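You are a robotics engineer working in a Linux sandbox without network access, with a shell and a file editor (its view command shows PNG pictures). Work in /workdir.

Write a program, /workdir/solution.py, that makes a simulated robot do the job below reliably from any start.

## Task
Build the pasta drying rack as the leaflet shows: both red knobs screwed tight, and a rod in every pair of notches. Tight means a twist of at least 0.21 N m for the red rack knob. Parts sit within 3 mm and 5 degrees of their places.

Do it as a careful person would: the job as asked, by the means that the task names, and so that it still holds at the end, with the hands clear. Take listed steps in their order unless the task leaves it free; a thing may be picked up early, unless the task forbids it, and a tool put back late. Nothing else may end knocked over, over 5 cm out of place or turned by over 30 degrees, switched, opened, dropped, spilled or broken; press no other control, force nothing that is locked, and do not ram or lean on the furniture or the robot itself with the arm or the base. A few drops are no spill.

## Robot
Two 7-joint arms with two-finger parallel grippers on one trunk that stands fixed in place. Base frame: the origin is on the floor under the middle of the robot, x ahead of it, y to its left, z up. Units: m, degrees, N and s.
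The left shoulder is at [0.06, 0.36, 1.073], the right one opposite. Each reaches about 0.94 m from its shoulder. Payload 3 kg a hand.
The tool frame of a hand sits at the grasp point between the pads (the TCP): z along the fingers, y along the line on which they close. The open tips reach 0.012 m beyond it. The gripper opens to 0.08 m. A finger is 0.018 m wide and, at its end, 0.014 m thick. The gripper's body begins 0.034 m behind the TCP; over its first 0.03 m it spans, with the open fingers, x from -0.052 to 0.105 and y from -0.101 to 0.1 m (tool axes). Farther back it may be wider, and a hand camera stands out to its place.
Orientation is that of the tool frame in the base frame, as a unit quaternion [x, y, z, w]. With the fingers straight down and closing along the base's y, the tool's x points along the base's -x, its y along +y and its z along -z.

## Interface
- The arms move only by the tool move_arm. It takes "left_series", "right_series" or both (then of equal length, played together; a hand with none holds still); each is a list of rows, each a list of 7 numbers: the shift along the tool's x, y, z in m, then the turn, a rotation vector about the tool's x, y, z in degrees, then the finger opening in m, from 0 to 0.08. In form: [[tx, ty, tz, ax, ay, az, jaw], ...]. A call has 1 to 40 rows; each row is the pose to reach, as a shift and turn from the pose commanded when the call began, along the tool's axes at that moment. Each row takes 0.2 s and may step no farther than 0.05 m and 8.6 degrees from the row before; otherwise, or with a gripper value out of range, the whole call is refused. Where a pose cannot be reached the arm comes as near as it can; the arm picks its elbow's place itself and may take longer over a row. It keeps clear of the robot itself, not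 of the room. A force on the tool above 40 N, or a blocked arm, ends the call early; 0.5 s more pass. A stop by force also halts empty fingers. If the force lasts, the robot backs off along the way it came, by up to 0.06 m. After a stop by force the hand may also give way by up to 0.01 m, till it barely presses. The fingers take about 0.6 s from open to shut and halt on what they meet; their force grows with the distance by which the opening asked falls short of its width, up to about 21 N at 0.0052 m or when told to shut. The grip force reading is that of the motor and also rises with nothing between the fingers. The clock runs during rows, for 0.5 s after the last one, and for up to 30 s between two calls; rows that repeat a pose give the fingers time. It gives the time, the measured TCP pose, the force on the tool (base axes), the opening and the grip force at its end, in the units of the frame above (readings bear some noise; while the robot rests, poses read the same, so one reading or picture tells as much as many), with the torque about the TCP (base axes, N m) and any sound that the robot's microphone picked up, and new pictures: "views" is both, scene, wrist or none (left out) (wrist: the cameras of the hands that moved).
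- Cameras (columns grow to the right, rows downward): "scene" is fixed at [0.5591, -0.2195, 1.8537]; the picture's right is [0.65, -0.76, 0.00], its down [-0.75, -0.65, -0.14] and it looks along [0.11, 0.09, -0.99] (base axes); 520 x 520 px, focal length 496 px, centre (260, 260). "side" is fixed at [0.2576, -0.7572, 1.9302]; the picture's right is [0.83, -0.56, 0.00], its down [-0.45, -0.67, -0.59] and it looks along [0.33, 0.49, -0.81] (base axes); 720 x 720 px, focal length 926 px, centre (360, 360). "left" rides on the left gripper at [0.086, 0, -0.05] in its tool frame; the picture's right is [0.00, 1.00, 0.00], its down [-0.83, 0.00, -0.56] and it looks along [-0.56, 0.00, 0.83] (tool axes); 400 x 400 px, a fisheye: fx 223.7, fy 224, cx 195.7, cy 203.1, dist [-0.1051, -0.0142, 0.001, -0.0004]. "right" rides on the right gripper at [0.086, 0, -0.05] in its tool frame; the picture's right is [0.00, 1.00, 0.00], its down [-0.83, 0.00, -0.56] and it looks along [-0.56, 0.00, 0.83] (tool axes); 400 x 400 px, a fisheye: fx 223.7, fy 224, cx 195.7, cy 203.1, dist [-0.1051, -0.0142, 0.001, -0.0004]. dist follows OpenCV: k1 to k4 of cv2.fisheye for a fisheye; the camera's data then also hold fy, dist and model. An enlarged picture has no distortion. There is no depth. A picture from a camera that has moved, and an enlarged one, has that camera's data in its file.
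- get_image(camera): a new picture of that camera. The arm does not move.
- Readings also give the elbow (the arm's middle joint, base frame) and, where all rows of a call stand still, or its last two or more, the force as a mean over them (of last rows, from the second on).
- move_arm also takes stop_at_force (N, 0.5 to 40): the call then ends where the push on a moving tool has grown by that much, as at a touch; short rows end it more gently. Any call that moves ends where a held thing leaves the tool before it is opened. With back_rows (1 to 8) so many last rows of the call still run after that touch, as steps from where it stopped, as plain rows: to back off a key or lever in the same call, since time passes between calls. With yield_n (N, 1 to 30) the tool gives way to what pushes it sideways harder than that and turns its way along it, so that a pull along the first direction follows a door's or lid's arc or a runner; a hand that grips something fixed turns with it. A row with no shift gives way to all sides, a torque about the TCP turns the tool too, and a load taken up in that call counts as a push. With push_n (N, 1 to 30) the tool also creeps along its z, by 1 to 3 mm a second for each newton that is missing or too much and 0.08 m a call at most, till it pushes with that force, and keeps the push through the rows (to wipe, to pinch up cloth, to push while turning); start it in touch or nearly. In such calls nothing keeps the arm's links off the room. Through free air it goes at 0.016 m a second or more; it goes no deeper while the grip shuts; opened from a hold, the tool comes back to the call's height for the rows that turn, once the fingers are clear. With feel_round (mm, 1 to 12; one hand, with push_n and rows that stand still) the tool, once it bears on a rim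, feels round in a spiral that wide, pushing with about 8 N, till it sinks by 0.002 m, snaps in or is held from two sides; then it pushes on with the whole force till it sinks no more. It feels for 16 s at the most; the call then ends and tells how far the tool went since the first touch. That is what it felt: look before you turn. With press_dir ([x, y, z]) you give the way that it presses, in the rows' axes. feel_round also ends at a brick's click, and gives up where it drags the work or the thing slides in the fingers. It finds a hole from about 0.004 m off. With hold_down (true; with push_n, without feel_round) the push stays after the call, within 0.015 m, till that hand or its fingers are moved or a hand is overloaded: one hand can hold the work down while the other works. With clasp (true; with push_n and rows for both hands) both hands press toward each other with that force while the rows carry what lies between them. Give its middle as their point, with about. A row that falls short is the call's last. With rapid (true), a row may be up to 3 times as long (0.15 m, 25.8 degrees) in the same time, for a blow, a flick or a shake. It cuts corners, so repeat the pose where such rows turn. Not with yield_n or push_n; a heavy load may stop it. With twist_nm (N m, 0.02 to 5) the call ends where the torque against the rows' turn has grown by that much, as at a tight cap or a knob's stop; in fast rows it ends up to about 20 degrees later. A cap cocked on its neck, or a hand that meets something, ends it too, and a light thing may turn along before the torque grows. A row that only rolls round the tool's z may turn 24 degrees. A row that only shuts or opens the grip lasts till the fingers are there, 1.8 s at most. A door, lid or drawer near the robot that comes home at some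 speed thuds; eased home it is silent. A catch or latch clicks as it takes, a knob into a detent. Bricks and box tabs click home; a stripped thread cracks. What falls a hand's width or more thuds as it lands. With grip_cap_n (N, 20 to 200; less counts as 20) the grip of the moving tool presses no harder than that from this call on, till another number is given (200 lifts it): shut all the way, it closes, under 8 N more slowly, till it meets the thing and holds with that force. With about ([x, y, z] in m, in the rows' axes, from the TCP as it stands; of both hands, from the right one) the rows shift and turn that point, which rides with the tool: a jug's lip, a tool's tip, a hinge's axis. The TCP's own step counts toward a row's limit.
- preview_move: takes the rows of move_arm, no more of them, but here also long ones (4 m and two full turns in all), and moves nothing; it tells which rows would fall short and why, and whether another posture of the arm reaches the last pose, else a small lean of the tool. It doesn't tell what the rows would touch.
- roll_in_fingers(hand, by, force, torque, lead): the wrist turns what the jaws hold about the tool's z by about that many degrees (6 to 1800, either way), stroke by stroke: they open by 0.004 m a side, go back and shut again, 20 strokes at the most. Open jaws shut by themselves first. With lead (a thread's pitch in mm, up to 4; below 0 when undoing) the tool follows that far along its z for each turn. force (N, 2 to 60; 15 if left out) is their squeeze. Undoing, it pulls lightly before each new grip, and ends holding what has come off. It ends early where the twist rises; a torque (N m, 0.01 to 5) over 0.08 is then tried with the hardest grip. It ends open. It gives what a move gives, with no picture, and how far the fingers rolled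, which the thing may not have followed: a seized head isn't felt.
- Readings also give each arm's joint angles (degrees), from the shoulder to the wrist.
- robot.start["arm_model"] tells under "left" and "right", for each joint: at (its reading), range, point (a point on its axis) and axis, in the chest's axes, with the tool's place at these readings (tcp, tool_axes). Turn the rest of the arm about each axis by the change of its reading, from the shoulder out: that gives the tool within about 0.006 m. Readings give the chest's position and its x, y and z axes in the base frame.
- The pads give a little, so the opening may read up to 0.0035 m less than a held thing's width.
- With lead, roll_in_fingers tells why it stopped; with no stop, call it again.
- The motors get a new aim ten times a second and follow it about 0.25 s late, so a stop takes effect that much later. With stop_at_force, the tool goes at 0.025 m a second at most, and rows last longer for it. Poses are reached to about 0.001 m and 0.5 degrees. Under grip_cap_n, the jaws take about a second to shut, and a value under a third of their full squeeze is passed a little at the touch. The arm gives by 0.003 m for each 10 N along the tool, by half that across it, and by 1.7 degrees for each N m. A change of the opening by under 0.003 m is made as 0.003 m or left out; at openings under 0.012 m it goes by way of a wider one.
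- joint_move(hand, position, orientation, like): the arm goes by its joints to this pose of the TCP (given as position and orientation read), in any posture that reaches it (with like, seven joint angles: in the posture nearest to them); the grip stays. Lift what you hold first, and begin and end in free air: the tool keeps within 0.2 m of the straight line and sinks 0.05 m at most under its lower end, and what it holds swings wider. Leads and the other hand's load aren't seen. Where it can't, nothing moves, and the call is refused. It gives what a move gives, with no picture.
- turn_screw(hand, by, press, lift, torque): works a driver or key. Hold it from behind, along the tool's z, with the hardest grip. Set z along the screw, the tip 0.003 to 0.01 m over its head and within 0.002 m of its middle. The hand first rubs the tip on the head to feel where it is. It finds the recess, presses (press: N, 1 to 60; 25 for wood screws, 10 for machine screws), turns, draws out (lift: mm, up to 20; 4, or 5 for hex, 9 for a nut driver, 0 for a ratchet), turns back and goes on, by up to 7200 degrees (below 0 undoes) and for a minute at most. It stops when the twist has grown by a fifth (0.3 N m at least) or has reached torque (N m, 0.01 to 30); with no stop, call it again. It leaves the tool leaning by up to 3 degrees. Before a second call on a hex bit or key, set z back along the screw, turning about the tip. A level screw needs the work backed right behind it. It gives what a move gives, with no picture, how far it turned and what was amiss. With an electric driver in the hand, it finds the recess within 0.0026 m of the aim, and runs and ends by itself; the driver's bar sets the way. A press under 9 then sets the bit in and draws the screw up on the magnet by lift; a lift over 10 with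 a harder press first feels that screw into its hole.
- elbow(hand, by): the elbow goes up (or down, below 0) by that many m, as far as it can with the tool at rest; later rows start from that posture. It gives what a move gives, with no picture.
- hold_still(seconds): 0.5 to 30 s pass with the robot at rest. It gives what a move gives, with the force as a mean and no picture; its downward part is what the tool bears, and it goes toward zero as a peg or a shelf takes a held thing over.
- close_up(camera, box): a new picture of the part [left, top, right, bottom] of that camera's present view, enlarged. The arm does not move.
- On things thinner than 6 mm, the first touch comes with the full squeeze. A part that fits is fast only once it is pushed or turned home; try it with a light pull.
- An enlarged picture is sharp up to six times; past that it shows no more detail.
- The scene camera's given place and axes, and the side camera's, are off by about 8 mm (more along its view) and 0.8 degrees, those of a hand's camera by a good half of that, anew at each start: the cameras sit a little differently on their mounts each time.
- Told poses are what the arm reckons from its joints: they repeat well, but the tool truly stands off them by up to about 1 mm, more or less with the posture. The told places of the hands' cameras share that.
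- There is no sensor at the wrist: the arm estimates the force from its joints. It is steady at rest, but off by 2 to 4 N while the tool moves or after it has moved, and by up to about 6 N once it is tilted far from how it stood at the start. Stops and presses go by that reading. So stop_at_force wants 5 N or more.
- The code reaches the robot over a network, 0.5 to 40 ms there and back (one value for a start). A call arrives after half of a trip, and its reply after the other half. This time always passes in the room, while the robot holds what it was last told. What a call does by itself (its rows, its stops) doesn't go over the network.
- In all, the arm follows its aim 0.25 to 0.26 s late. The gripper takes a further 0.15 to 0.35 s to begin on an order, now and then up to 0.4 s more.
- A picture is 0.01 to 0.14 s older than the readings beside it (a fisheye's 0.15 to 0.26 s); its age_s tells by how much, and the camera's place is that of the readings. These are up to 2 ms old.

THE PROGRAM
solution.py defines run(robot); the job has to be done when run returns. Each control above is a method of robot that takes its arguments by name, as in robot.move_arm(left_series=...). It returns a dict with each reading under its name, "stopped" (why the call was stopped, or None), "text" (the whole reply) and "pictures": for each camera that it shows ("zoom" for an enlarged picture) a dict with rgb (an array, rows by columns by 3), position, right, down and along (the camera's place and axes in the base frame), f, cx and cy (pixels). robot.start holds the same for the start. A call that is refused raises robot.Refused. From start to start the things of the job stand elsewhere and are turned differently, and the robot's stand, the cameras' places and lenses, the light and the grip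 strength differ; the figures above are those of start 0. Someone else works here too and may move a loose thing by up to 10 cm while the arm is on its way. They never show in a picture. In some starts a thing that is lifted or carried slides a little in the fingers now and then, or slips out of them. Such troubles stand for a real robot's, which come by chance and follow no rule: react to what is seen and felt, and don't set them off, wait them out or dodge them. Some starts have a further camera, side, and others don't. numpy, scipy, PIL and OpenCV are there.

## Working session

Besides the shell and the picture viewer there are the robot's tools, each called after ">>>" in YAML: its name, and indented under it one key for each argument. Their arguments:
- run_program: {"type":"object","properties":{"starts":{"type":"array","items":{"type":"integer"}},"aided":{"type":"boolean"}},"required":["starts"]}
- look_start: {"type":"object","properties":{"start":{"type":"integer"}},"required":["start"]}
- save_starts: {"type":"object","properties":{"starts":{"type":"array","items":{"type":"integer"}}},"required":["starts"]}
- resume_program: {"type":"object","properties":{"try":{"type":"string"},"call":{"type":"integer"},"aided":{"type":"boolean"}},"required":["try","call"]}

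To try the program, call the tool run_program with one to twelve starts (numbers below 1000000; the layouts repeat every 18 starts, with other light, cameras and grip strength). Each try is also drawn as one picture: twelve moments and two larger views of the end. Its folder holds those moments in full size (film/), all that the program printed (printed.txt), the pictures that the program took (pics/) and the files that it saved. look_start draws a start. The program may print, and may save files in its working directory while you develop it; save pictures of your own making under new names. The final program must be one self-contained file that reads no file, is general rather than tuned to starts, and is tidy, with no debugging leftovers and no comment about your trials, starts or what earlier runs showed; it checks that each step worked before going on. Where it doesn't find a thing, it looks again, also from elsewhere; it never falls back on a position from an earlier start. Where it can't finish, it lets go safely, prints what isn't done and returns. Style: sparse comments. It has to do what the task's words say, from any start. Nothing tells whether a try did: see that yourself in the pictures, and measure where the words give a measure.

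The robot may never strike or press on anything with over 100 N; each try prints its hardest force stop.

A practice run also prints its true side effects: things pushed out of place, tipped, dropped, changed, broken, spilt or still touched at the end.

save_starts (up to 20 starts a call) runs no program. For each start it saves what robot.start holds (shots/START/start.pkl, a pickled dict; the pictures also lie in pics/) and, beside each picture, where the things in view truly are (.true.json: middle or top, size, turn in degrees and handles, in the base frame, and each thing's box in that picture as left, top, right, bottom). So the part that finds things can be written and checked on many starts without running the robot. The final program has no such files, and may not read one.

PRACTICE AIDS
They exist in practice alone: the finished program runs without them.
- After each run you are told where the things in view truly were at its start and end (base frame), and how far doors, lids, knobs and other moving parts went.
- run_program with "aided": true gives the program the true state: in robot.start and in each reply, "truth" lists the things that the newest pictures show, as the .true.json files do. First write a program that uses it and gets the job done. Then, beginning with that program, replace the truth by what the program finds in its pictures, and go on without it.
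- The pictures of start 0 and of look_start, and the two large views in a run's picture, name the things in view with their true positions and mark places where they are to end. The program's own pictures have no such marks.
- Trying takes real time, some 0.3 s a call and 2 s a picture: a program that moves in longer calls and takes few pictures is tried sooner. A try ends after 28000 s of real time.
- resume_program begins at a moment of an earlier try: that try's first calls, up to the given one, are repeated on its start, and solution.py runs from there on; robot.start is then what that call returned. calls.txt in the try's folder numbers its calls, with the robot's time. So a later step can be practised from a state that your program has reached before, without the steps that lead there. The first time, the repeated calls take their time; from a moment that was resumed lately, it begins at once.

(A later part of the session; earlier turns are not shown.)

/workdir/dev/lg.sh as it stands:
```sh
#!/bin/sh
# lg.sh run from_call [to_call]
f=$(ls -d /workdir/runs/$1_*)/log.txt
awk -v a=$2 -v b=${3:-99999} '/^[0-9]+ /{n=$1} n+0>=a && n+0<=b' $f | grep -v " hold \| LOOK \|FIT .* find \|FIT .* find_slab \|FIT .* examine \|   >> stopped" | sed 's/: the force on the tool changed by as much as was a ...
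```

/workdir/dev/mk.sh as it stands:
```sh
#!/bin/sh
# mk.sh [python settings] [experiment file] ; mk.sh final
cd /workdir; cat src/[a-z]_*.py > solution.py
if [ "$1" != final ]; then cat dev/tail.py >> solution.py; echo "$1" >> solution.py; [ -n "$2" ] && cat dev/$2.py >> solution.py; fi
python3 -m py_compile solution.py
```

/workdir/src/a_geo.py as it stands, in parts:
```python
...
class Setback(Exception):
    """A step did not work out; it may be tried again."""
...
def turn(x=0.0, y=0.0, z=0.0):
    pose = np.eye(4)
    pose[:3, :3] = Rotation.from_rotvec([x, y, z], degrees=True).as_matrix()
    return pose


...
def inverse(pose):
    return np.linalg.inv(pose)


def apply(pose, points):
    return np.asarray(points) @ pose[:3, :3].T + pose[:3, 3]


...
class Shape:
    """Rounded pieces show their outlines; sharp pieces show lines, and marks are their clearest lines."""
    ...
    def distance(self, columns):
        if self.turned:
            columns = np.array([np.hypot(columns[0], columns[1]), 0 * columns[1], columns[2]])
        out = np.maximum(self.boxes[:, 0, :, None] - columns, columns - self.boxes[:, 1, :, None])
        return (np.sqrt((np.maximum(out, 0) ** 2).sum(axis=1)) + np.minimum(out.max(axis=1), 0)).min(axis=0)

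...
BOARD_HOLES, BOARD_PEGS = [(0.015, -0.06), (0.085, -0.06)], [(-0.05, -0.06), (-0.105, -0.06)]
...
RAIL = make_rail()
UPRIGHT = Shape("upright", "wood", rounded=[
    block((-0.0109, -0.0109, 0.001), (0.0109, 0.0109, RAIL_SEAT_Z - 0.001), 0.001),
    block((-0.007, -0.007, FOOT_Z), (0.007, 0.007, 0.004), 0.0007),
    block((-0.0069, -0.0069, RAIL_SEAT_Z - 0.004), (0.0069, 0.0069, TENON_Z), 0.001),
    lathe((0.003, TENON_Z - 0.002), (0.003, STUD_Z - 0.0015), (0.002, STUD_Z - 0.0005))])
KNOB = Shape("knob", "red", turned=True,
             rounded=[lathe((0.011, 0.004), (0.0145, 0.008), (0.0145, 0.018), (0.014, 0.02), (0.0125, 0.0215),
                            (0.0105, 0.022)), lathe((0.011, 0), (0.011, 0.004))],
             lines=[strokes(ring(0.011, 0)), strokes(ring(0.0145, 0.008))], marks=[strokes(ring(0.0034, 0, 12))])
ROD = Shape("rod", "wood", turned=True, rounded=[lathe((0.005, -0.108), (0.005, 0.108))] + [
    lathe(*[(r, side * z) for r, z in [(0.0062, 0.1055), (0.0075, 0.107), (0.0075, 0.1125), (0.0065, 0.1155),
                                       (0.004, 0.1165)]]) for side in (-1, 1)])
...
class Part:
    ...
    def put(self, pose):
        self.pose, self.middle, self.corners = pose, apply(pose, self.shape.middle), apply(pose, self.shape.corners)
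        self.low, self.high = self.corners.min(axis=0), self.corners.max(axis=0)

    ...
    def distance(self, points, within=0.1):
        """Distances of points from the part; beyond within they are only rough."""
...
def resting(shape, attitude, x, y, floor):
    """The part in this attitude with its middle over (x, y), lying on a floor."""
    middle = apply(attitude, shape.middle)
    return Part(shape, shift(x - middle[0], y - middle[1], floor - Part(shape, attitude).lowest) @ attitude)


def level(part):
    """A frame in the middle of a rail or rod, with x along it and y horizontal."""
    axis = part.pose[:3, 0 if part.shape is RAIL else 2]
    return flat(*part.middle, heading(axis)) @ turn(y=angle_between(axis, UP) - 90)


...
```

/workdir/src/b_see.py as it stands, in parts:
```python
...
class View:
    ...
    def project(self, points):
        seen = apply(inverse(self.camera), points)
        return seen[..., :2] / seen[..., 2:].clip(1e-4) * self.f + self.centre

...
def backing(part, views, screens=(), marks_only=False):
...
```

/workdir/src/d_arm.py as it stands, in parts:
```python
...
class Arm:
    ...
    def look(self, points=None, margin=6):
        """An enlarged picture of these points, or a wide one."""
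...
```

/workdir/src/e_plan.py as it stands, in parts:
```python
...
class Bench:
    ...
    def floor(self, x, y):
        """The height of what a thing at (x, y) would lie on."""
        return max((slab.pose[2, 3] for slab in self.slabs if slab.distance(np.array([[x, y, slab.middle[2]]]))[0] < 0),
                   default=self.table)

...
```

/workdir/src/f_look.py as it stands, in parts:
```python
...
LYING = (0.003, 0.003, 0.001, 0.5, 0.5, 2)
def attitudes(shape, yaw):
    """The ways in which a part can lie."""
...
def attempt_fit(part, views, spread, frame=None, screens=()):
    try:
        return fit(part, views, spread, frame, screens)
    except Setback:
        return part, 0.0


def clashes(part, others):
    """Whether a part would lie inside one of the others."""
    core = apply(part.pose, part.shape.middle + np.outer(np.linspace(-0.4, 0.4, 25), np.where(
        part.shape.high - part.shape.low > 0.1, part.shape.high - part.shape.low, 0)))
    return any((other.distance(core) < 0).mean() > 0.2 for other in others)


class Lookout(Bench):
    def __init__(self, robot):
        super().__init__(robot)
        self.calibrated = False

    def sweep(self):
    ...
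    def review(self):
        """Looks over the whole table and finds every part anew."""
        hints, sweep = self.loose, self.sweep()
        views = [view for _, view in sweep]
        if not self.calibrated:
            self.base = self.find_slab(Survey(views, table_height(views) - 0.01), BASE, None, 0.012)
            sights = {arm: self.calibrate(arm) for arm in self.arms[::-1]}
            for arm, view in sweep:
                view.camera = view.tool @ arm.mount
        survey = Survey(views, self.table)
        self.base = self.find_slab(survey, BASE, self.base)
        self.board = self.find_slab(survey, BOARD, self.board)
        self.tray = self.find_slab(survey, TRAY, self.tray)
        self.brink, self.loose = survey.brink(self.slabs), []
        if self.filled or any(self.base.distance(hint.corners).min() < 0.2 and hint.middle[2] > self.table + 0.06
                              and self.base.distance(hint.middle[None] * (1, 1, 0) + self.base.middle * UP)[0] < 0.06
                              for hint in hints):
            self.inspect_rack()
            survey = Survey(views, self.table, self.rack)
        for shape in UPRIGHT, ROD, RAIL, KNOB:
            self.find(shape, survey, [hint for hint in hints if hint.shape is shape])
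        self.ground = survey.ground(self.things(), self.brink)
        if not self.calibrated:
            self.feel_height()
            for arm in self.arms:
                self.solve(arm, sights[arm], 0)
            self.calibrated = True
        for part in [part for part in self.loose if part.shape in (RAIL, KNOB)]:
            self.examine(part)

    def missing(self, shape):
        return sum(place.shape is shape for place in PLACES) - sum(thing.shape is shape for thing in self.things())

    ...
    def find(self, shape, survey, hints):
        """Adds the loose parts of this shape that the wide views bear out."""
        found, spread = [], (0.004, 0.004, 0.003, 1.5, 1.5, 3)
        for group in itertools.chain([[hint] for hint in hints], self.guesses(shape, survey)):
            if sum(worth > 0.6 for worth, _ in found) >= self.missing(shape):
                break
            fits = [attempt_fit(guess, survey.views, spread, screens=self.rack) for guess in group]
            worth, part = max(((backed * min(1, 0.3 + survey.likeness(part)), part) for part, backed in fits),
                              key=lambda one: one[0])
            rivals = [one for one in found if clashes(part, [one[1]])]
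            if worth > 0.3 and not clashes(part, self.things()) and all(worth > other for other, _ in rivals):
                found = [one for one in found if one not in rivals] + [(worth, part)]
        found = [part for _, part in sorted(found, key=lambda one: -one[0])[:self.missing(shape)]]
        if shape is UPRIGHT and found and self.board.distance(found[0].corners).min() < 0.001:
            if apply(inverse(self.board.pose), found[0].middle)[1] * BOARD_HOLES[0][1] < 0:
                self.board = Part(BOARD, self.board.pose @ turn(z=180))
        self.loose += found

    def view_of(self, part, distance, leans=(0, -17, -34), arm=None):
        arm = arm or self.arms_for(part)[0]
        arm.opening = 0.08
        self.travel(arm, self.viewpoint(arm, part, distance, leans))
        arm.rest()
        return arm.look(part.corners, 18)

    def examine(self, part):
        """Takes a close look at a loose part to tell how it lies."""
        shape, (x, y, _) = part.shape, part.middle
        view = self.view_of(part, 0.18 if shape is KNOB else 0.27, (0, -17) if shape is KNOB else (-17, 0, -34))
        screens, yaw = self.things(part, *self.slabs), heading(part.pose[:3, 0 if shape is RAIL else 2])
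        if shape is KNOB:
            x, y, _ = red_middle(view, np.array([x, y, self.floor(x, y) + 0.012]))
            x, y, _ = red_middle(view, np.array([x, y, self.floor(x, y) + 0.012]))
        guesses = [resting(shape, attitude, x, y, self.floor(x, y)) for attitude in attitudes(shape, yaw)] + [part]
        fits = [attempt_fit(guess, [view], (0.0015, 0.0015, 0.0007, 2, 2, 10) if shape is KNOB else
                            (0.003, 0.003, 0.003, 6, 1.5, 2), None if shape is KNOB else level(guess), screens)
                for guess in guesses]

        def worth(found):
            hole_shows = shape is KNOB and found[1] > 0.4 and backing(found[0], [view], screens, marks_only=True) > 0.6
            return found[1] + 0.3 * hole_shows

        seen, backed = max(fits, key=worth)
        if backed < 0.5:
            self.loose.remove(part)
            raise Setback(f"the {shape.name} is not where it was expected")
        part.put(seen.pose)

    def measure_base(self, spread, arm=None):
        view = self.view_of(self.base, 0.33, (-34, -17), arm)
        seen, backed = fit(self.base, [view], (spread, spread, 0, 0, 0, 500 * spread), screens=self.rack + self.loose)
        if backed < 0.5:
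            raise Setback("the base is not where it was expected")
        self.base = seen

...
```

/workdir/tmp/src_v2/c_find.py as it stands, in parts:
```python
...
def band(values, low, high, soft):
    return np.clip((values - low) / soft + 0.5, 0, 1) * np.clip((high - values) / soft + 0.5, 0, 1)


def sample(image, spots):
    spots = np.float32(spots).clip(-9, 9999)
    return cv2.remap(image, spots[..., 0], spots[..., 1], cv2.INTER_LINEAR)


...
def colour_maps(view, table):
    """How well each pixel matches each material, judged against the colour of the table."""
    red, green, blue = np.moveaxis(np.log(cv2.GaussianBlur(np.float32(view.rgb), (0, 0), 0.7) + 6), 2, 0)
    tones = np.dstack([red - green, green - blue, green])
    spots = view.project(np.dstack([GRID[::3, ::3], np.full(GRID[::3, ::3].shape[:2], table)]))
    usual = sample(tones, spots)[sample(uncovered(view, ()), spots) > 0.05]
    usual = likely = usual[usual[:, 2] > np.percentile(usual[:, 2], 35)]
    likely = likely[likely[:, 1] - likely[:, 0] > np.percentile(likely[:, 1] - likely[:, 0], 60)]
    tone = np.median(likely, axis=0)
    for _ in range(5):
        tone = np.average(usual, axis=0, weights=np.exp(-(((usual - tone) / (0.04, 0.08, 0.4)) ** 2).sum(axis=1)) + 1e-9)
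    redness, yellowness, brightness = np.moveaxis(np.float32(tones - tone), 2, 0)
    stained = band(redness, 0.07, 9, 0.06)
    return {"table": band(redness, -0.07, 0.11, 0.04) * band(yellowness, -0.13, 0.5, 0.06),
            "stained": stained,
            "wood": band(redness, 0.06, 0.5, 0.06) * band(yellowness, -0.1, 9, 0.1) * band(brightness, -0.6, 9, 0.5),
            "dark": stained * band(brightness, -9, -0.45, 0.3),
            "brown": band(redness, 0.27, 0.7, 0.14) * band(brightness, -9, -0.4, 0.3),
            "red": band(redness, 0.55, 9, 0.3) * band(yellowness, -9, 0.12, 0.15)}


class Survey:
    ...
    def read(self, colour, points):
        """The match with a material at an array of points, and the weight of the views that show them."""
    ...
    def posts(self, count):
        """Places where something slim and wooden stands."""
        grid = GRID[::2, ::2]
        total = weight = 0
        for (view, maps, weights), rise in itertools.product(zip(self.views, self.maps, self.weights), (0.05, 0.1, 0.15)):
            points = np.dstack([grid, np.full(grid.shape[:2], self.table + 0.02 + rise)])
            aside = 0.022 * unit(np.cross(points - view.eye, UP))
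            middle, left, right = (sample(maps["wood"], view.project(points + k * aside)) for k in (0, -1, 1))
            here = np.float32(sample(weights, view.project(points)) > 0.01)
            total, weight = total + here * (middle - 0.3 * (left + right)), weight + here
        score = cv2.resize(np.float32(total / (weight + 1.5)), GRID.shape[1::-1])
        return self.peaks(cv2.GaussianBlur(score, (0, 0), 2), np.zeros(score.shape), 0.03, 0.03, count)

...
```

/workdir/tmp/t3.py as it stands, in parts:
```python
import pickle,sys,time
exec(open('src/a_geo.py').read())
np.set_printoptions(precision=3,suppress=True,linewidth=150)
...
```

View /workdir/tmp/a.png

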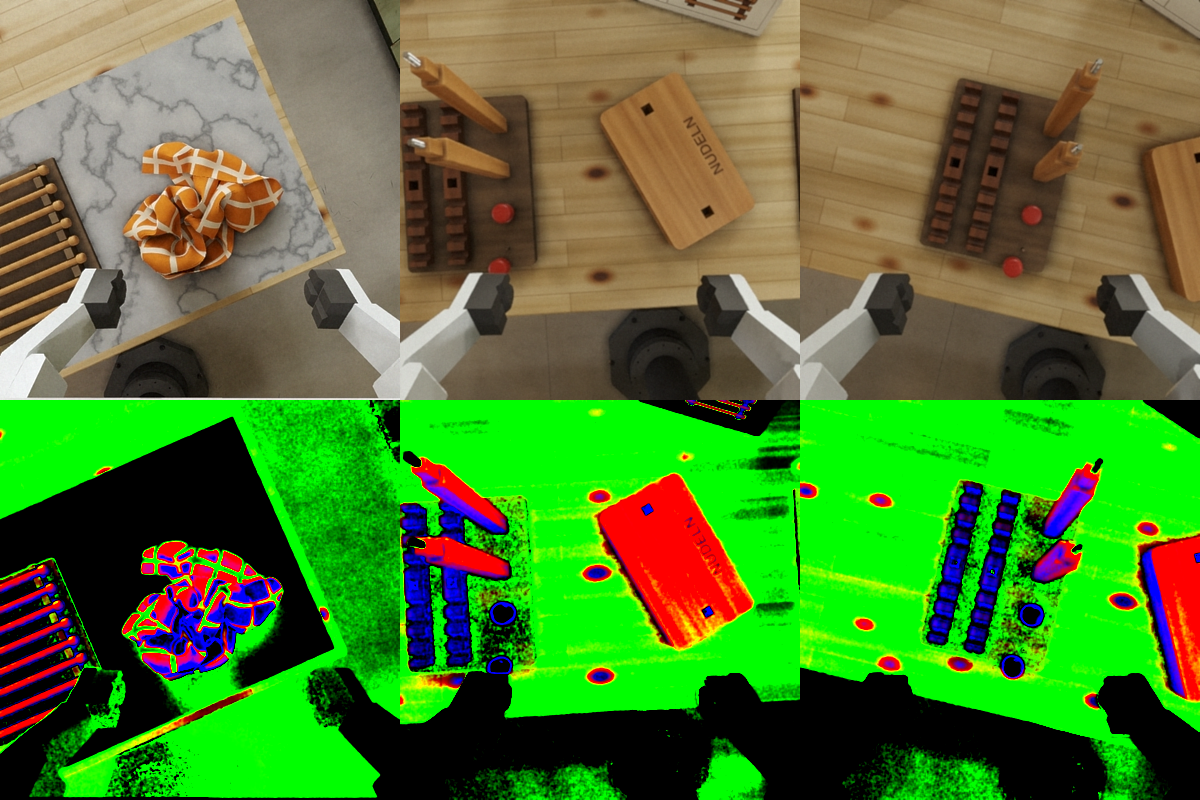

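```bash
cd /workdir; python - <<'E'
p='src/a_geo.py'; s=open(p).read()
s=s.replace('UPRIGHT = Shape("upright", "wood"','UPRIGHT = Shape("upright", "shaded wood"')
open(p,'w').write(s)
p='src/c_find.py'; s=open(p).read()
s=s.replace('''            "dark": stained''','''            "shaded wood": band(redness, 0.06, 0.6, 0.06) * band(brightness, -1.1, 9, 0.5),
            "dark": stained''')
s=s.replace('sample(maps["wood"], view.project(points + k','sample(maps[UPRIGHT.colour], view.project(points + k')
open(p,'w').write(s)
p='src/f_look.py'; s=open(p).read()
s=s.replace("        self.calibrated = False\n","        self.calibrated, self.phantoms = False, []\n")
s=s.replace('''        for shape in UPRIGHT, ROD, RAIL, KNOB:
            self.find(shape, survey, [hint for hint in hints if hint.shape is shape])
''','''        unclear = [part for shape in (UPRIGHT, ROD, RAIL, KNOB)
                   for part in self.find(shape, survey, [hint for hint in hints if hint.shape is shape])]
''')
s=s.replace('''        for part in [part for part in self.loose if part.shape in (RAIL, KNOB)]:
''','''        for part in unclear:
''')
s=s.replace('"""Adds the loose parts of this shape that the wide views bear out."""','"""Adds the loose parts of this shape that the wide views bear out; gives those that need a closer look."""')
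s=s.replace('''            rivals = [one''','''            worth *= 0.7 ** sum(other.shape is shape and clashes(part, [other]) for other in self.phantoms)
            rivals = [one''')
s=s.replace("if sum(worth > 0.6 for worth, _ in found)","if sum(worth > 0.65 for worth, _ in found)")
old=s[s.index("        found = [part for _, part in sorted(found"):s.index("    def view_of")]
new='''        found = sorted(found, key=lambda one: -one[0])[:self.missing(shape)]
        for _, part in found:
            self.loose.append(part)
            if shape is UPRIGHT and part.tilt < 10 and self.board.distance(part.corners).min() < -0.004:
                flipped = apply(inverse(self.board.pose), part.middle)[1] * BOARD_HOLES[0][1] < 0
                self.board.put(self.board.pose @ turn(z=180 * flipped))
        return [part for worth, part in found if worth < 0.65 or shape in (RAIL, KNOB)]

'''
s=s.replace(old,new)
old=s[s.index("        guesses = [resting(shape, attitude, x, y, self.floor(x, y)) for attitude in attitudes(shape, yaw)] + [part]"):s.index("    def measure_base")]
new='''        guesses = [part] + [resting(shape, attitude, x, y, self.floor(x, y)) for attitude in attitudes(shape, yaw)
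                            if shape in (RAIL, KNOB)]
        spread = {KNOB: (0.0015, 0.0015, 0.0007, 2, 2, 10), RAIL: (0.003, 0.003, 0.003, 6, 1.5, 2)}.get(shape, LYING)
        fits = [attempt_fit(guess, [view], spread, level(guess) if shape is RAIL else None, screens) for guess in guesses]

        def worth(found):
            upturned = shape is KNOB and found[0].tilt > 150
            return found[1] + 0.15 * (upturned and backing(found[0], [view], screens, marks_only=True) > 0.7)

        seen, backed = max(fits, key=worth)
        if backed < 0.55:
            self.loose.remove(part)
            self.phantoms.append(part)
            raise Setback(f"the {shape.name} is not where it was expected")
        part.put(seen.pose)

'''
s=s.replace(old,new)
open(p,'w').write(s)
E
sh dev/mk.sh "MAX_SETBACKS=1"
```

```text
(no output)
```

>>> run_program:
  starts: [11]
  aided: true

```text
start 11: the program ran to its end; ended at 554 s after 299 calls; force stops 0; side effects: none; picture: runs/030_start11/film.png
truly, at the start (base frame, m): pasta rack base middle [0.783, 0.102, 0.755], turned 27.0 degrees; pasta rack upright middle [0.855, 0.37, 0.843], turned -90.0 degrees; notched rail middle [0.77, 0.5, 0.765], turned -90.0 degrees; pasta rack upright middle [0.785, 0.37, 0.843], turned -90.0 degrees; notched rail middle [0.77, 0.442, 0.765], turned -90.0 degrees; drying rod middle [0.663, -0.224, 0.76], turned 179.0 degrees; drying rod middle [0.692, -0.225, 0.76], turned -1.0 degrees; drying rod middle [0.723, -0.225, 0.76], turned 179.0 degrees; drying rod middle [0.753, -0.225, 0.76], turned 179.0 degrees; drying rod middle [0.783, -0.226, 0.76], turned 179.0 degrees; drying rod middle [0.813, -0.226, 0.76], turned 179.0 degrees; drying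 rod middle [0.842, -0.226, 0.76], turned -1.0 degrees; drying rod middle [0.873, -0.227, 0.76], turned 179.0 degrees; red rack knob middle [0.72, 0.37, 0.767], turned -90.0 degrees; red rack knob middle [0.637, 0.38, 0.767], turned 78.0 degrees; rod board middle [0.767, -0.225, 0.752], turned -91.0 degrees
truly, at the end (base frame, m): pasta rack base middle [0.673, 0.074, 0.755], turned 7.0 degrees; pasta rack upright middle [0.584, 0.062, 0.85], turned -173.0 degrees; notched rail middle [0.584, 0.062, 0.929], turned -173.0 degrees; pasta rack upright middle [0.763, 0.085, 0.85], turned -173.0 degrees; notched rail middle [0.762, 0.086, 0.929], turned -172.0 degrees; drying rod middle [0.663, -0.224, 0.76], turned 179.0 degrees; drying rod middle [0.692, -0.225, 0.76], turned -1.0 degrees; drying rod middle [0.723, -0.225, 0.76], turned 179.0 degrees; drying rod middle [0.753, -0.225, 0.76], turned 179.0 degrees; drying rod middle [0.783, -0.226, 0.76], turned 179.0 degrees; drying rod middle [0.813, -0.226, 0.76], turned 179.0 degrees; drying rod middle [0.842, -0.226, 0.76], turned -1.0 degrees; drying rod middle [0.873, -0.227, 0.76], turned 179.0 degrees; red rack knob middle [0.72, 0.37, 0.767], turned -90.0 degrees; red rack knob middle [0.763, 0.085, 0.949], turned 160.0 degrees; orange tea towel middle [0.718, -0.527, 0.761], its own corners [[0.66, -0.425, 0.741], [0.747, -0.456, 0.741], [0.809, -0.473, 0.741], [0.709, -0.637, 0.741]], 25% lying open
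[270] setback: the fingers missed the knob
[299] setback: left hand: out of reach
halted
calls 299 views 49 real 959
```

```bash
cd /workdir; W=185 sh dev/lg.sh 030 61 222 | grep -v "THING\|settle<\|sweep"
```

```text
   table 0.7399
== advance call 61 real 143 []
== push_base call 61 real 143 []
62 t122 move L 14 tr<push_base  [0.7905 0.0173 0.8148] yaw-64.1 sl13 F [-1.2, 0.5, -0.2] T [-0.1, 0.0, 0.09] gap 0.08 0.1
63 t124 move L 11 push_base {'saf': 10} [0.7994 0.0132 0.7658] yaw-63.9 sl13 F [-1.2, -0.1, -0.6] T [-0.04, -0.03, 0.0] gap 0.08 0.1
64 t131 move L 31 push_base {'saf': 22} [0.7551 0.0506 0.7711] yaw-72.1 sl13 F [0.2, -3.6, 0.3] T [0.0, -0.09, -0.24] gap 0.08 0.2
65 t133 move L 5 push_base  [0.7456 0.0541 0.8276] yaw-72.1 sl13 F [-0.3, 0.7, -1.7] T [-0.02, -0.1, -0.02] gap 0.08 0.0
66 t136 move L 11 tr<view_of<measure_base<push_base  [0.7335 0.095  0.9923] yaw-119.9 sl34 F [-1.6, 0.2, -1.6] T [-0.08, -0.05, -0.23] gap 0.08 0.0
   FIT base [17] measure_base 0.96 mid [0.7658 0.1369 0.7549] yaw17.2 tilt0.0 moved [12.6  2.3 -0.  -0.   0.  -1.4] err [-1.2 -0.1 -0.1] true yaw 17.0 tilt 0
== advance call 68 real 165 []
== push_base call 68 real 165 []
69 t140 move L 10 tr<push_base  [0.7845 0.0521 0.8139] yaw-72.5 sl8 F [-1.7, -0.1, 0.3] T [-0.06, -0.06, -0.07] gap 0.08 0.1
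70 t142 move L 11 push_base {'saf': 10} [0.7915 0.0555 0.7635] yaw-73.2 sl8 F [-1.5, -1.2, -1.2] T [0.14, -0.07, -0.04] gap 0.08 0.1
71 t145 move L 10 push_base {'saf': 22} [0.7683 0.0819 0.767 ] yaw-74.8 sl8 F [1.9, -6.2, 0.6] T [0.21, 0.13, -0.07] gap 0.08 0.0
72 t146 move L 5 push_base  [0.7615 0.0768 0.8243] yaw-74.8 sl8 F [-1.0, -1.4, -1.7] T [0.22, 0.02, -0.03] gap 0.08 0.1
73 t148 move L 7 tr<view_of<measure_base<push_base  [0.7512 0.1141 0.9911] yaw-90.4 sl34 F [-1.7, 0.7, -2.8] T [0.02, 0.01, -0.23] gap 0.08 0.1
   FIT base [18] measure_base 0.96 mid [0.757  0.1612 0.7549] yaw14.9 tilt0.0 moved [ 9.4  3.  -0.  -0.  -0.  -0.3] err [-1.   0.2 -0.1] true yaw 15.0 tilt 0
== advance call 75 real 178 []
== push_base call 75 real 178 []
76 t152 move L 7 tr<push_base  [0.7795 0.0781 0.8089] yaw-74.8 sl0 F [-2.1, 0.2, -1.8] T [0.03, -0.03, -0.2] gap 0.08 0.1
77 t155 move L 11 push_base {'saf': 10} [0.779  0.0779 0.7555] yaw-75.4 sl0 F [-1.8, 1.3, 2.4] T [-0.1, -0.07, -0.11] gap 0.08 0.0
78 t156 move L 6 push_base {'saf': 22} [0.7738 0.0966 0.7586] yaw-75.3 sl0 F [0.4, -4.2, 1.7] T [0.04, -0.08, -0.23] gap 0.08 0.0
79 t158 move L 5 push_base  [0.7747 0.094  0.8167] yaw-75.0 sl0 F [-0.2, -1.1, -3.4] T [0.05, 0.12, -0.12] gap 0.08 0.1
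80 t160 move L 7 tr<view_of<measure_base<push_base  [0.757  0.1278 0.9926] yaw-90.0 sl34 F [0.1, -0.8, -1.8] T [0.1, 0.2, -0.09] gap 0.08 0.1
   FIT base [19] measure_base 0.95 mid [0.7534 0.1734 0.7549] yaw14.8 tilt0.0 moved [-0.4  0.3 -0.   0.   0.   0.1] err [-0.6  0.4 -0.1] true yaw 15.0 tilt 0
== advance call 82 real 189 []
== push_base call 82 real 189 []
83 t165 move L 14 tr<push_base  [0.8698 0.2048 0.8058] yaw-164.9 sl20 F [-0.4, -0.1, -1.0] T [0.18, 0.01, 0.0] gap 0.08 0.1
84 t168 move L 10 push_base {'saf': 10} [0.8872 0.2082 0.7599] yaw-165.4 sl20 F [-2.1, 1.1, -1.1] T [-0.06, -0.02, -0.07] gap 0.08 0.1
85 t176 move L 40 push_base {'saf': 22} [0.8342 0.1594 0.773 ] yaw-172.9 sl20 F [5.7, 1.8, 2.2] T [-0.19, 0.22, 0.16] gap 0.08 0.1
86 t178 move L 6 push_base  [0.8174 0.1565 0.8267] yaw-173.0 sl20 F [-1.2, 0.7, 0.2] T [-0.14, 0.02, -0.14] gap 0.08 0.1
87 t180 move L 6 tr<view_of<measure_base<push_base  [0.6598 0.1405 0.9916] yaw-180.2 sl34 F [-0.2, -1.9, -1.3] T [0.19, -0.04, 0.08] gap 0.08 0.1
   FIT base [20] measure_base 0.97 mid [0.7044 0.1594 0.7549] yaw7.2 tilt0.0 moved [ 0.3 16.3 -0.  -0.   0.   0.1] err [-0.6  0.4 -0.1] true yaw 7.0 tilt 0
== advance call 89 real 210 []
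== push_base call 89 real 210 []
90 t185 move L 17 tr<push_base  [0.7191 0.2472 0.8081] yaw-82.6 sl0 F [1.2, -0.6, -1.2] T [0.14, 0.21, 0.03] gap 0.08 0.0
91 t188 move L 11 push_base {'saf': 10} [0.7176 0.2491 0.7561] yaw-82.7 sl0 F [0.7, -0.7, -0.6] T [0.11, 0.17, -0.04] gap 0.08 0.0
92 t192 move L 19 push_base {'saf': 22} [0.7083 0.1844 0.759 ] yaw-84.4 sl0 F [-1.5, 5.0, 2.0] T [-0.04, -0.01, 0.03] gap 0.08 0.0
93 t194 move L 6 push_base  [0.7068 0.1876 0.8171] yaw-84.5 sl0 F [-0.7, -1.3, -2.4] T [0.15, 0.11, -0.07] gap 0.08 0.0
94 t196 move L 6 tr<view_of<measure_base<push_base  [0.6948 0.0591 0.9919] yaw-90.2 sl34 F [0.1, -0.2, -2.5] T [0.11, 0.25, -0.26] gap 0.08 0.0
   FIT base [21] measure_base 0.96 mid [0.7057 0.1045 0.7549] yaw5.8 tilt0.0 moved [14.6  1.2 -0.  -0.   0.   0.2] err [-1.3 -0.5 -0.1] true yaw 6.0 tilt 0
== advance call 96 real 225 []
== push_base call 96 real 225 []
== mount call 96 real 226 ['place1']
97 t202 move L 17 tr<take  [0.7615 0.3708 0.9753] yaw0.8 sl20 F [0.8, 0.3, 0.1] T [-0.04, 0.17, -0.06] gap 0.0356 0.1
   FIT upright [22] take 0.73 mid [0.7842 0.369  0.8433] yaw0.2 tilt0.4 moved [-0.4 -0.6 -0.3  0.1 -0.  -0.3] err [-0.8 -1.  -0.5] true yaw -90.0 tilt 0
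103 t208 move L 6 take {'saf': 10} [0.7852 0.3695 0.909 ] yaw0.2 sl20 F [-1.3, 0.4, -1.3] T [-0.08, -0.05, -0.08] gap 0.0356 0.1
104 t209 move L 1 grip<take  [0.7851 0.369  0.909 ] yaw0.3 sl19 F [-1.6, -0.1, -1.6] T [0.07, -0.11, 0.01] gap 0.0216 26.2
105 t210 move L 4 take  [0.7848 0.3685 0.9444] yaw0.2 sl19 F [-0.9, -1.1, -1.2] T [0.13, -0.07, -0.07] gap 0.0216 25.6
106 t214 move L 16 tr<carry<set_upright  [0.7965 0.114  0.9551] yaw-83.9 sl20 F [-0.9, -0.8, -0.3] T [0.1, -0.04, 0.01] gap 0.0216 26.0
   FIT upright [23] check_load 0.72 mid [0.7969 0.1127 0.8885] yaw-83.9 tilt0.7 moved [-1.4 -0.4  0.9 -0.5  0.6  0.1] err [-1.1 -1.3 -1.2] true yaw -174.0 tilt 1
   FIT upright [24, 25] check_load 0.82 mid [0.7955 0.1132 0.8763] yaw-83.8 tilt0.5 moved [-0.3 -0.   0.2 -0.2  0.1  0.1] err [-0.5 -1.8 -1.4] true yaw -174.0 tilt 1
   FIT base [24, 25] check_target 0.92 mid [0.7057 0.105  0.7549] yaw5.9 tilt0.0 moved [ 0.   0.5  0.   0.  -0.   0.1] err [-1.3 -0.  -0.1] true yaw 6.0 tilt 0
116 t222 move L 4 lower<insert<set_upright {'saf': 6} [0.796  0.1157 0.9293] yaw-84.3 sl21 F [-1.8, -1.4, -1.9] T [0.13, -0.04, -0.07] gap 0.0216 26.2
117 t224 move L 6 lower<insert<set_upright {'saf': 10} [0.7966 0.116  0.9165] yaw-84.1 sl21 F [-2.8, -0.1, 7.1] T [0.19, 0.11, 0.06] gap 0.0216 26.1
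118 t225 move L 1 grip<release<set_upright  [0.7965 0.1161 0.9165] yaw-84.3 sl21 F [-1.5, -0.1, 0.5] T [0.12, 0.01, 0.05] gap 0.0356 0.1
119 t227 move L 7 release<set_upright  [0.795  0.1407 0.9781] yaw-84.2 sl21 F [-1.7, -0.3, -0.7] T [-0.07, -0.07, -0.02] gap 0.0356 0.1
== advance call 119 real 282 []
== push_base call 119 real 282 []
== mount call 119 real 282 ['place0']
120 t231 move L 14 tr<take  [0.83   0.3714 0.9738] yaw-0.2 sl20 F [-1.3, -0.7, -0.9] T [0.1, -0.1, -0.06] gap 0.0356 0.0
   FIT upright [26] take 0.79 mid [0.8551 0.37   0.8421] yaw0.1 tilt0.0 moved [ 0.8  0.3 -0.5  0.2  0.2  0.5] err [ 0.1 -0.  -1.7] true yaw -90.0 tilt 0
126 t237 move L 6 take {'saf': 10} [0.8546 0.3702 0.9077] yaw0.0 sl20 F [-1.1, 0.5, -1.7] T [-0.06, -0.1, -0.14] gap 0.0356 0.0
127 t238 move L 1 grip<take  [0.855  0.3691 0.9077] yaw0.0 sl20 F [-1.4, 0.8, -1.2] T [-0.02, -0.05, -0.1] gap 0.022 25.9
128 t239 move L 4 take  [0.855  0.3697 0.9425] yaw0.1 sl20 F [-0.7, -0.2, -2.2] T [-0.04, -0.02, -0.02] gap 0.022 26.1
129 t243 move L 16 tr<carry<set_upright  [0.6153 0.0962 0.9566] yaw-84.3 sl20 F [-0.1, 1.3, -2.0] T [-0.19, 0.12, -0.05] gap 0.022 25.8
   FIT upright [27] check_load 0.77 mid [0.6143 0.0964 0.8919] yaw-84.3 tilt0.7 moved [-0.9 -0.3 -1.   0.2  0.7 -0.1] err [-1.7 -0.6 -0.8] true yaw -174.0 tilt 0
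   FIT upright [28, 29] check_load 0.82 mid [0.6162 0.0954 0.8762] yaw-84.3 tilt0.3 moved [-0.4 -0.   0.3  0.1  0.2 -0. ] err [-1.8 -0.6 -1.6] true yaw -174.0 tilt 1
   FIT base [28, 29] check_target 0.92 mid [0.7053 0.1056 0.7549] yaw5.9 tilt0.0 moved [-0.4  1.1  0.   0.   0.   0.1] err [-1.7  0.6 -0.1] true yaw 6.0 tilt 0
139 t251 move L 4 lower<insert<set_upright {'saf': 6} [0.6151 0.0973 0.9284] yaw-83.9 sl21 F [0.5, -0.9, -1.0] T [0.08, 0.18, -0.06] gap 0.022 25.6
140 t253 move L 6 lower<insert<set_upright {'saf': 10} [0.6163 0.0971 0.9148] yaw-84.3 sl21 F [-1.2, 0.9, -0.4] T [-0.18, 0.02, 0.05] gap 0.022 26.1
   STOPPED: stopped in row 6 (left hand) touch
141 t254 move L 1 grip<release<set_upright  [0.6158 0.0971 0.915 ] yaw-84.3 sl21 F [-0.9, 0.7, -0.8] T [-0.12, -0.04, -0.01] gap 0.036 0.0
142 t256 move L 7 release<set_upright  [0.6129 0.1223 0.9805] yaw-84.3 sl21 F [-0.2, 0.3, -2.6] T [-0.15, 0.04, -0.06] gap 0.036 0.0
== advance call 142 real 336 []
== push_base call 142 real 336 []
== mount call 142 real 336 ['place3']
143 t260 move L 14 tr<take  [0.7581 0.4419 0.8431] yaw0.2 sl8 F [-2.5, -0.7, -0.3] T [0.07, -0.16, -0.1] gap 0.036 0.1
   FIT rail [30] take 0.92 mid [0.7688 0.4414 0.7646] yaw0.1 tilt0.2 moved [-0.2 -0.7 -0.3 -0.   0.2  0. ] err [-1.2 -0.6 -0.4] true yaw -90.0 tilt 0
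149 t266 move L 6 take {'saf': 10} [0.7695 0.4415 0.7735] yaw0.6 sl8 F [-0.8, -2.1, 0.4] T [0.18, 0.01, -0.12] gap 0.036 0.0
150 t267 move L 1 grip<take  [0.7692 0.4415 0.7733] yaw0.6 sl8 F [-1.0, -1.9, -0.2] T [0.15, -0.01, -0.1] gap 0.026 26.1
151 t268 move L 4 take  [0.7692 0.4406 0.8078] yaw0.6 sl8 F [-0.5, 0.8, -0.3] T [-0.19, 0.08, -0.04] gap 0.026 25.8
152 t272 move L 16 tr<carry<set_rail  [0.7584 0.1109 0.9786] yaw-84.2 sl8 F [-0.3, 1.1, -0.2] T [-0.1, 0.06, -0.03] gap 0.026 26.0
   FIT rail [31] check_load 0.89 mid [0.758  0.1116 0.9701] yaw-84.3 tilt0.3 moved [ 0.7 -0.4  0.4  0.1 -0.4  0.1] err [-1.   0.6  0.1] true yaw -174.0 tilt 0
   FIT rail [31, 32] check_load 0.87 mid [0.758  0.1116 0.9699] yaw-84.4 tilt0.2 moved [-0.  -0.1  0.2  0.1  0.3  0. ] err [-1.   0.6 -0.1] true yaw -174.0 tilt 0
   FIT upright [31, 33] check_target 0.91 mid [0.7949 0.1139 0.8501] yaw7.0 tilt0.5 moved [-0.8 -0.1 -0.  -0.3  0.3  1.2] err [-2.1 -0.1 -0.6] true yaw -174.0 tilt 0
163 t282 move L 4 lower<insert<set_rail {'saf': 6} [0.7968 0.1138 0.9484] yaw-82.5 sl8 F [0.3, 1.3, -1.1] T [-0.19, 0.12, -0.17] gap 0.026 25.9
164 t283 move L 5 lower<insert<set_rail {'saf': 10} [0.7969 0.1139 0.9375] yaw-82.5 sl8 F [-0.8, 0.4, 3.2] T [-0.13, 0.09, -0.04] gap 0.026 26.1
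165 t284 move L 1 set_rail  [0.7972 0.1138 0.9375] yaw-83.5 sl8 F [-0.9, 0.8, 3.5] T [0.02, 0.14, 0.0] gap 0.026 26.1
166 t286 move L 1 grip<release<set_rail  [0.7972 0.1138 0.9375] yaw-83.5 sl8 F [-0.1, 0.6, -1.0] T [-0.02, 0.06, -0.06] gap 0.036 0.1
167 t287 move L 7 release<set_rail  [0.7951 0.1239 1.0031] yaw-83.5 sl8 F [-0.4, -1.0, -1.8] T [0.11, 0.05, -0.1] gap 0.036 0.0
== advance call 167 real 402 []
== push_base call 167 real 402 []
== mount call 167 real 402 ['place2']
168 t291 move L 14 tr<take  [0.7611 0.4999 0.8429] yaw0.0 sl8 F [-0.2, 0.5, 1.2] T [-0.07, 0.15, 0.01] gap 0.036 0.1
   FIT rail [34] take 0.90 mid [0.7688 0.4992 0.7648] yaw-0.0 tilt1.7 moved [-0.3 -0.6  0.   0.1  0.1 -0.2] err [-1.2 -0.8 -0.2] true yaw -90.0 tilt 0
172 t295 move L 6 take {'saf': 10} [0.7693 0.4987 0.7728] yaw0.0 sl8 F [-0.5, 0.7, -0.2] T [0.03, -0.08, -0.1] gap 0.036 0.1
173 t296 move L 1 grip<take  [0.7692 0.4986 0.773 ] yaw-0.0 sl8 F [-0.6, 0.9, -0.4] T [-0.04, -0.25, -0.18] gap 0.0256 25.4
174 t298 move L 4 take  [0.769  0.4988 0.8081] yaw-0.1 sl8 F [-1.1, -0.2, -0.6] T [-0.04, -0.02, 0.02] gap 0.026 25.8
175 t303 move L 22 tr<carry<set_rail  [0.5821 0.0932 0.9804] yaw-84.2 sl8 F [-0.4, 1.9, -1.2] T [-0.15, 0.06, -0.06] gap 0.026 25.8
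   FIT rail [35] check_load 0.86 mid [0.5816 0.0939 0.9713] yaw-84.0 tilt0.5 moved [ 0.5 -0.4 -0.1  0.1 -0.3 -0.2] err [-1.4  0.9 -0.7] true yaw -174.0 tilt 0
   FIT rail [35, 36] check_load 0.85 mid [0.5815 0.0938 0.9712] yaw-84.1 tilt0.2 moved [-0.1 -0.1  0.1 -0.2  0.3  0.1] err [-1.5  0.8 -0.8] true yaw -174.0 tilt 0
   FIT upright [35, 37] check_target 0.82 mid [0.6157 0.0955 0.8501] yaw6.9 tilt0.3 moved [-0.7 -0.3 -0.  -0.3  0.1  1.1] err [-1.3 -0.5 -0.6] true yaw -174.0 tilt 0
185 t312 move L 4 lower<insert<set_rail {'saf': 6} [0.617  0.0949 0.9475] yaw-83.3 sl8 F [-0.9, -0.5, -0.4] T [-0.01, -0.01, -0.01] gap 0.026 26.0
186 t314 move L 5 lower<insert<set_rail {'saf': 10} [0.6178 0.0954 0.9371] yaw-83.2 sl8 F [-1.4, 1.0, 4.9] T [0.02, 0.19, -0.06] gap 0.026 25.9
187 t315 move L 1 set_rail  [0.6173 0.0953 0.937 ] yaw-84.2 sl8 F [-0.8, 1.9, 5.3] T [-0.21, 0.14, -0.03] gap 0.026 25.9
188 t316 move L 1 grip<release<set_rail  [0.6173 0.0954 0.937 ] yaw-84.2 sl8 F [0.0, 0.7, -0.6] T [-0.14, -0.03, -0.08] gap 0.036 0.2
189 t318 move L 7 release<set_rail  [0.6159 0.1049 1.0032] yaw-84.2 sl8 F [-1.3, -1.0, -2.7] T [-0.02, -0.02, -0.06] gap 0.036 0.0
== advance call 189 real 473 []
== push_base call 189 real 473 []
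== mount call 189 real 473 ['place5']
190 t322 move L 11 tr<take  [0.6373 0.3803 0.8416] yaw-75.0 sl0 F [-0.3, -0.7, 1.2] T [0.06, 0.03, -0.13] gap 0.0388 0.0
   FIT knob [38] take 0.90 mid [0.6356 0.3805 0.7674] yaw0.2 tilt0.1 moved [-0.   0.5  0.4 -0.1  0.1  0.4] err [-1.4  0.5  0.4] true yaw 78.0 tilt 0
196 t328 move L 6 take {'saf': 10} [0.6361 0.3806 0.7731] yaw-75.0 sl0 F [0.1, -0.4, -0.9] T [-0.09, 0.12, -0.12] gap 0.0388 0.0
197 t329 move L 1 grip<take  [0.6362 0.3806 0.7731] yaw-75.0 sl0 F [0.2, -0.4, -1.1] T [-0.1, 0.14, -0.12] gap 0.0264 25.2
198 t330 move L 4 take  [0.6355 0.3793 0.8084] yaw-75.0 sl0 F [-1.1, 1.6, -2.8] T [-0.21, 0.03, -0.22] gap 0.0264 26.0
199 t334 move L 16 tr<carry<set_knob  [0.7967 0.1138 0.985 ] yaw5.8 sl0 F [0.5, -0.4, -2.0] T [0.02, 0.16, -0.05] gap 0.0264 25.9
   FIT knob [39] check_load 0.92 mid [0.7974 0.1133 0.9795] yaw80.5 tilt0.8 moved [-0.4 -0.3  0.2  0.  -0.9  0. ] err [-0.6  0.3 -0.5] true yaw 164.0 tilt 0
   FIT knob [40] check_load 0.96 mid [0.7975 0.1133 0.9795] yaw80.5 tilt0.8 moved [-0.1 -0.   0.1  0.  -0.   0. ] err [-0.5  0.3 -0.5] true yaw 164.0 tilt 0
   FIT rail [40] check_target 0.82 mid [0.7963 0.1133 0.9288] yaw96.2 tilt0.1 moved [ 1.1 -0.2 -0.1  0.  -0.1  0.4] err [-0.7 -0.7 -0.2] true yaw -174.0 tilt 0
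   FIT upright [40] find_stud 0.81 mid [0.7965 0.1134 0.85  ] yaw6.0 tilt0.1 moved [ 0.   0.1 -0.  -0.   0.  -0.2] err [-0.5 -0.6 -0.7] true yaw -174.0 tilt 0
206 t340 move L 4 lower<insert<set_knob {'saf': 6} [0.7961 0.1139 0.9611] yaw6.3 sl1 F [0.7, -0.4, 1.0] T [-0.02, 0.11, -0.06] gap 0.0264 26.1
207 t341 move L 2 lower<insert<set_knob {'saf': 6} [0.7962 0.1138 0.9611] yaw6.3 sl1 F [0.8, 0.1, 0.6] T [-0.15, 0.2, -0.11] gap 0.0264 25.5
   STOPPED: stopped in row 2 (left hand) touch
== screw call 207 real 524 ['place5']
208 t348 move L 30 turn_knob<screw<set_knob {'twist_nm': 0.25} [0.7961 0.1129 0.9604] yaw-203.7 sl1 F [0.8, 0.0, 1.3] T [-0.03, 0.16, -0.18] gap 0.0264 26.2
209 t350 move L 1 grip<regrip_knob<screw<set_knob  [0.7958 0.1128 0.9593] yaw-203.7 sl1 F [0.1, -1.0, -1.6] T [0.16, 0.23, -0.14] gap 0.0384 0.2
210 t353 move L 13 regrip_knob<screw<set_knob  [0.796  0.1128 0.9593] yaw76.8 sl1 F [0.9, 1.4, -0.6] T [-0.17, 0.18, -0.27] gap 0.0384 0.0
214 t357 move L 1 grip<regrip_knob<screw<set_knob  [0.7961 0.1137 0.9588] yaw76.4 sl0 F [-0.9, 2.5, -0.2] T [-0.25, 0.0, -0.12] gap 0.028 25.9
215 t366 move L 40 turn_knob<screw<set_knob {'twist_nm': 0.25} [0.7963 0.1133 0.9583] yaw-198.5 sl0 F [-1.1, 0.4, 1.9] T [-0.02, 0.22, -0.08] gap 0.028 26.0
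216 t367 move L 1 grip<regrip_knob<screw<set_knob  [0.7962 0.1132 0.9569] yaw-198.6 sl0 F [-1.7, -1.6, -0.5] T [0.22, -0.07, -0.19] gap 0.038 0.0
217 t370 move L 13 regrip_knob<screw<set_knob  [0.7964 0.1136 0.9567] yaw76.9 sl0 F [0.4, -1.1, -0.9] T [0.13, 0.11, -0.04] gap 0.038 0.0
220 t373 move L 1 grip<regrip_knob<screw<set_knob  [0.7963 0.1134 0.9567] yaw76.6 sl0 F [-0.6, 0.0, 1.0] T [-0.18, 0.03, -0.03] gap 0.0284 26.1
221 t382 move L 40 turn_knob<screw<set_knob {'twist_nm': 0.25} [0.7966 0.1132 0.9559] yaw-198.6 sl0 F [-0.6, -1.4, 1.6] T [0.1, 0.15, -0.04] gap 0.0284 25.9
222 t383 move L 1 grip<regrip_knob<screw<set_knob  [0.7965 0.1133 0.9545] yaw-198.6 sl0 F [-0.1, -2.1, -0.5] T [0.15, 0.1, -0.01] gap 0.0384 0.1
```

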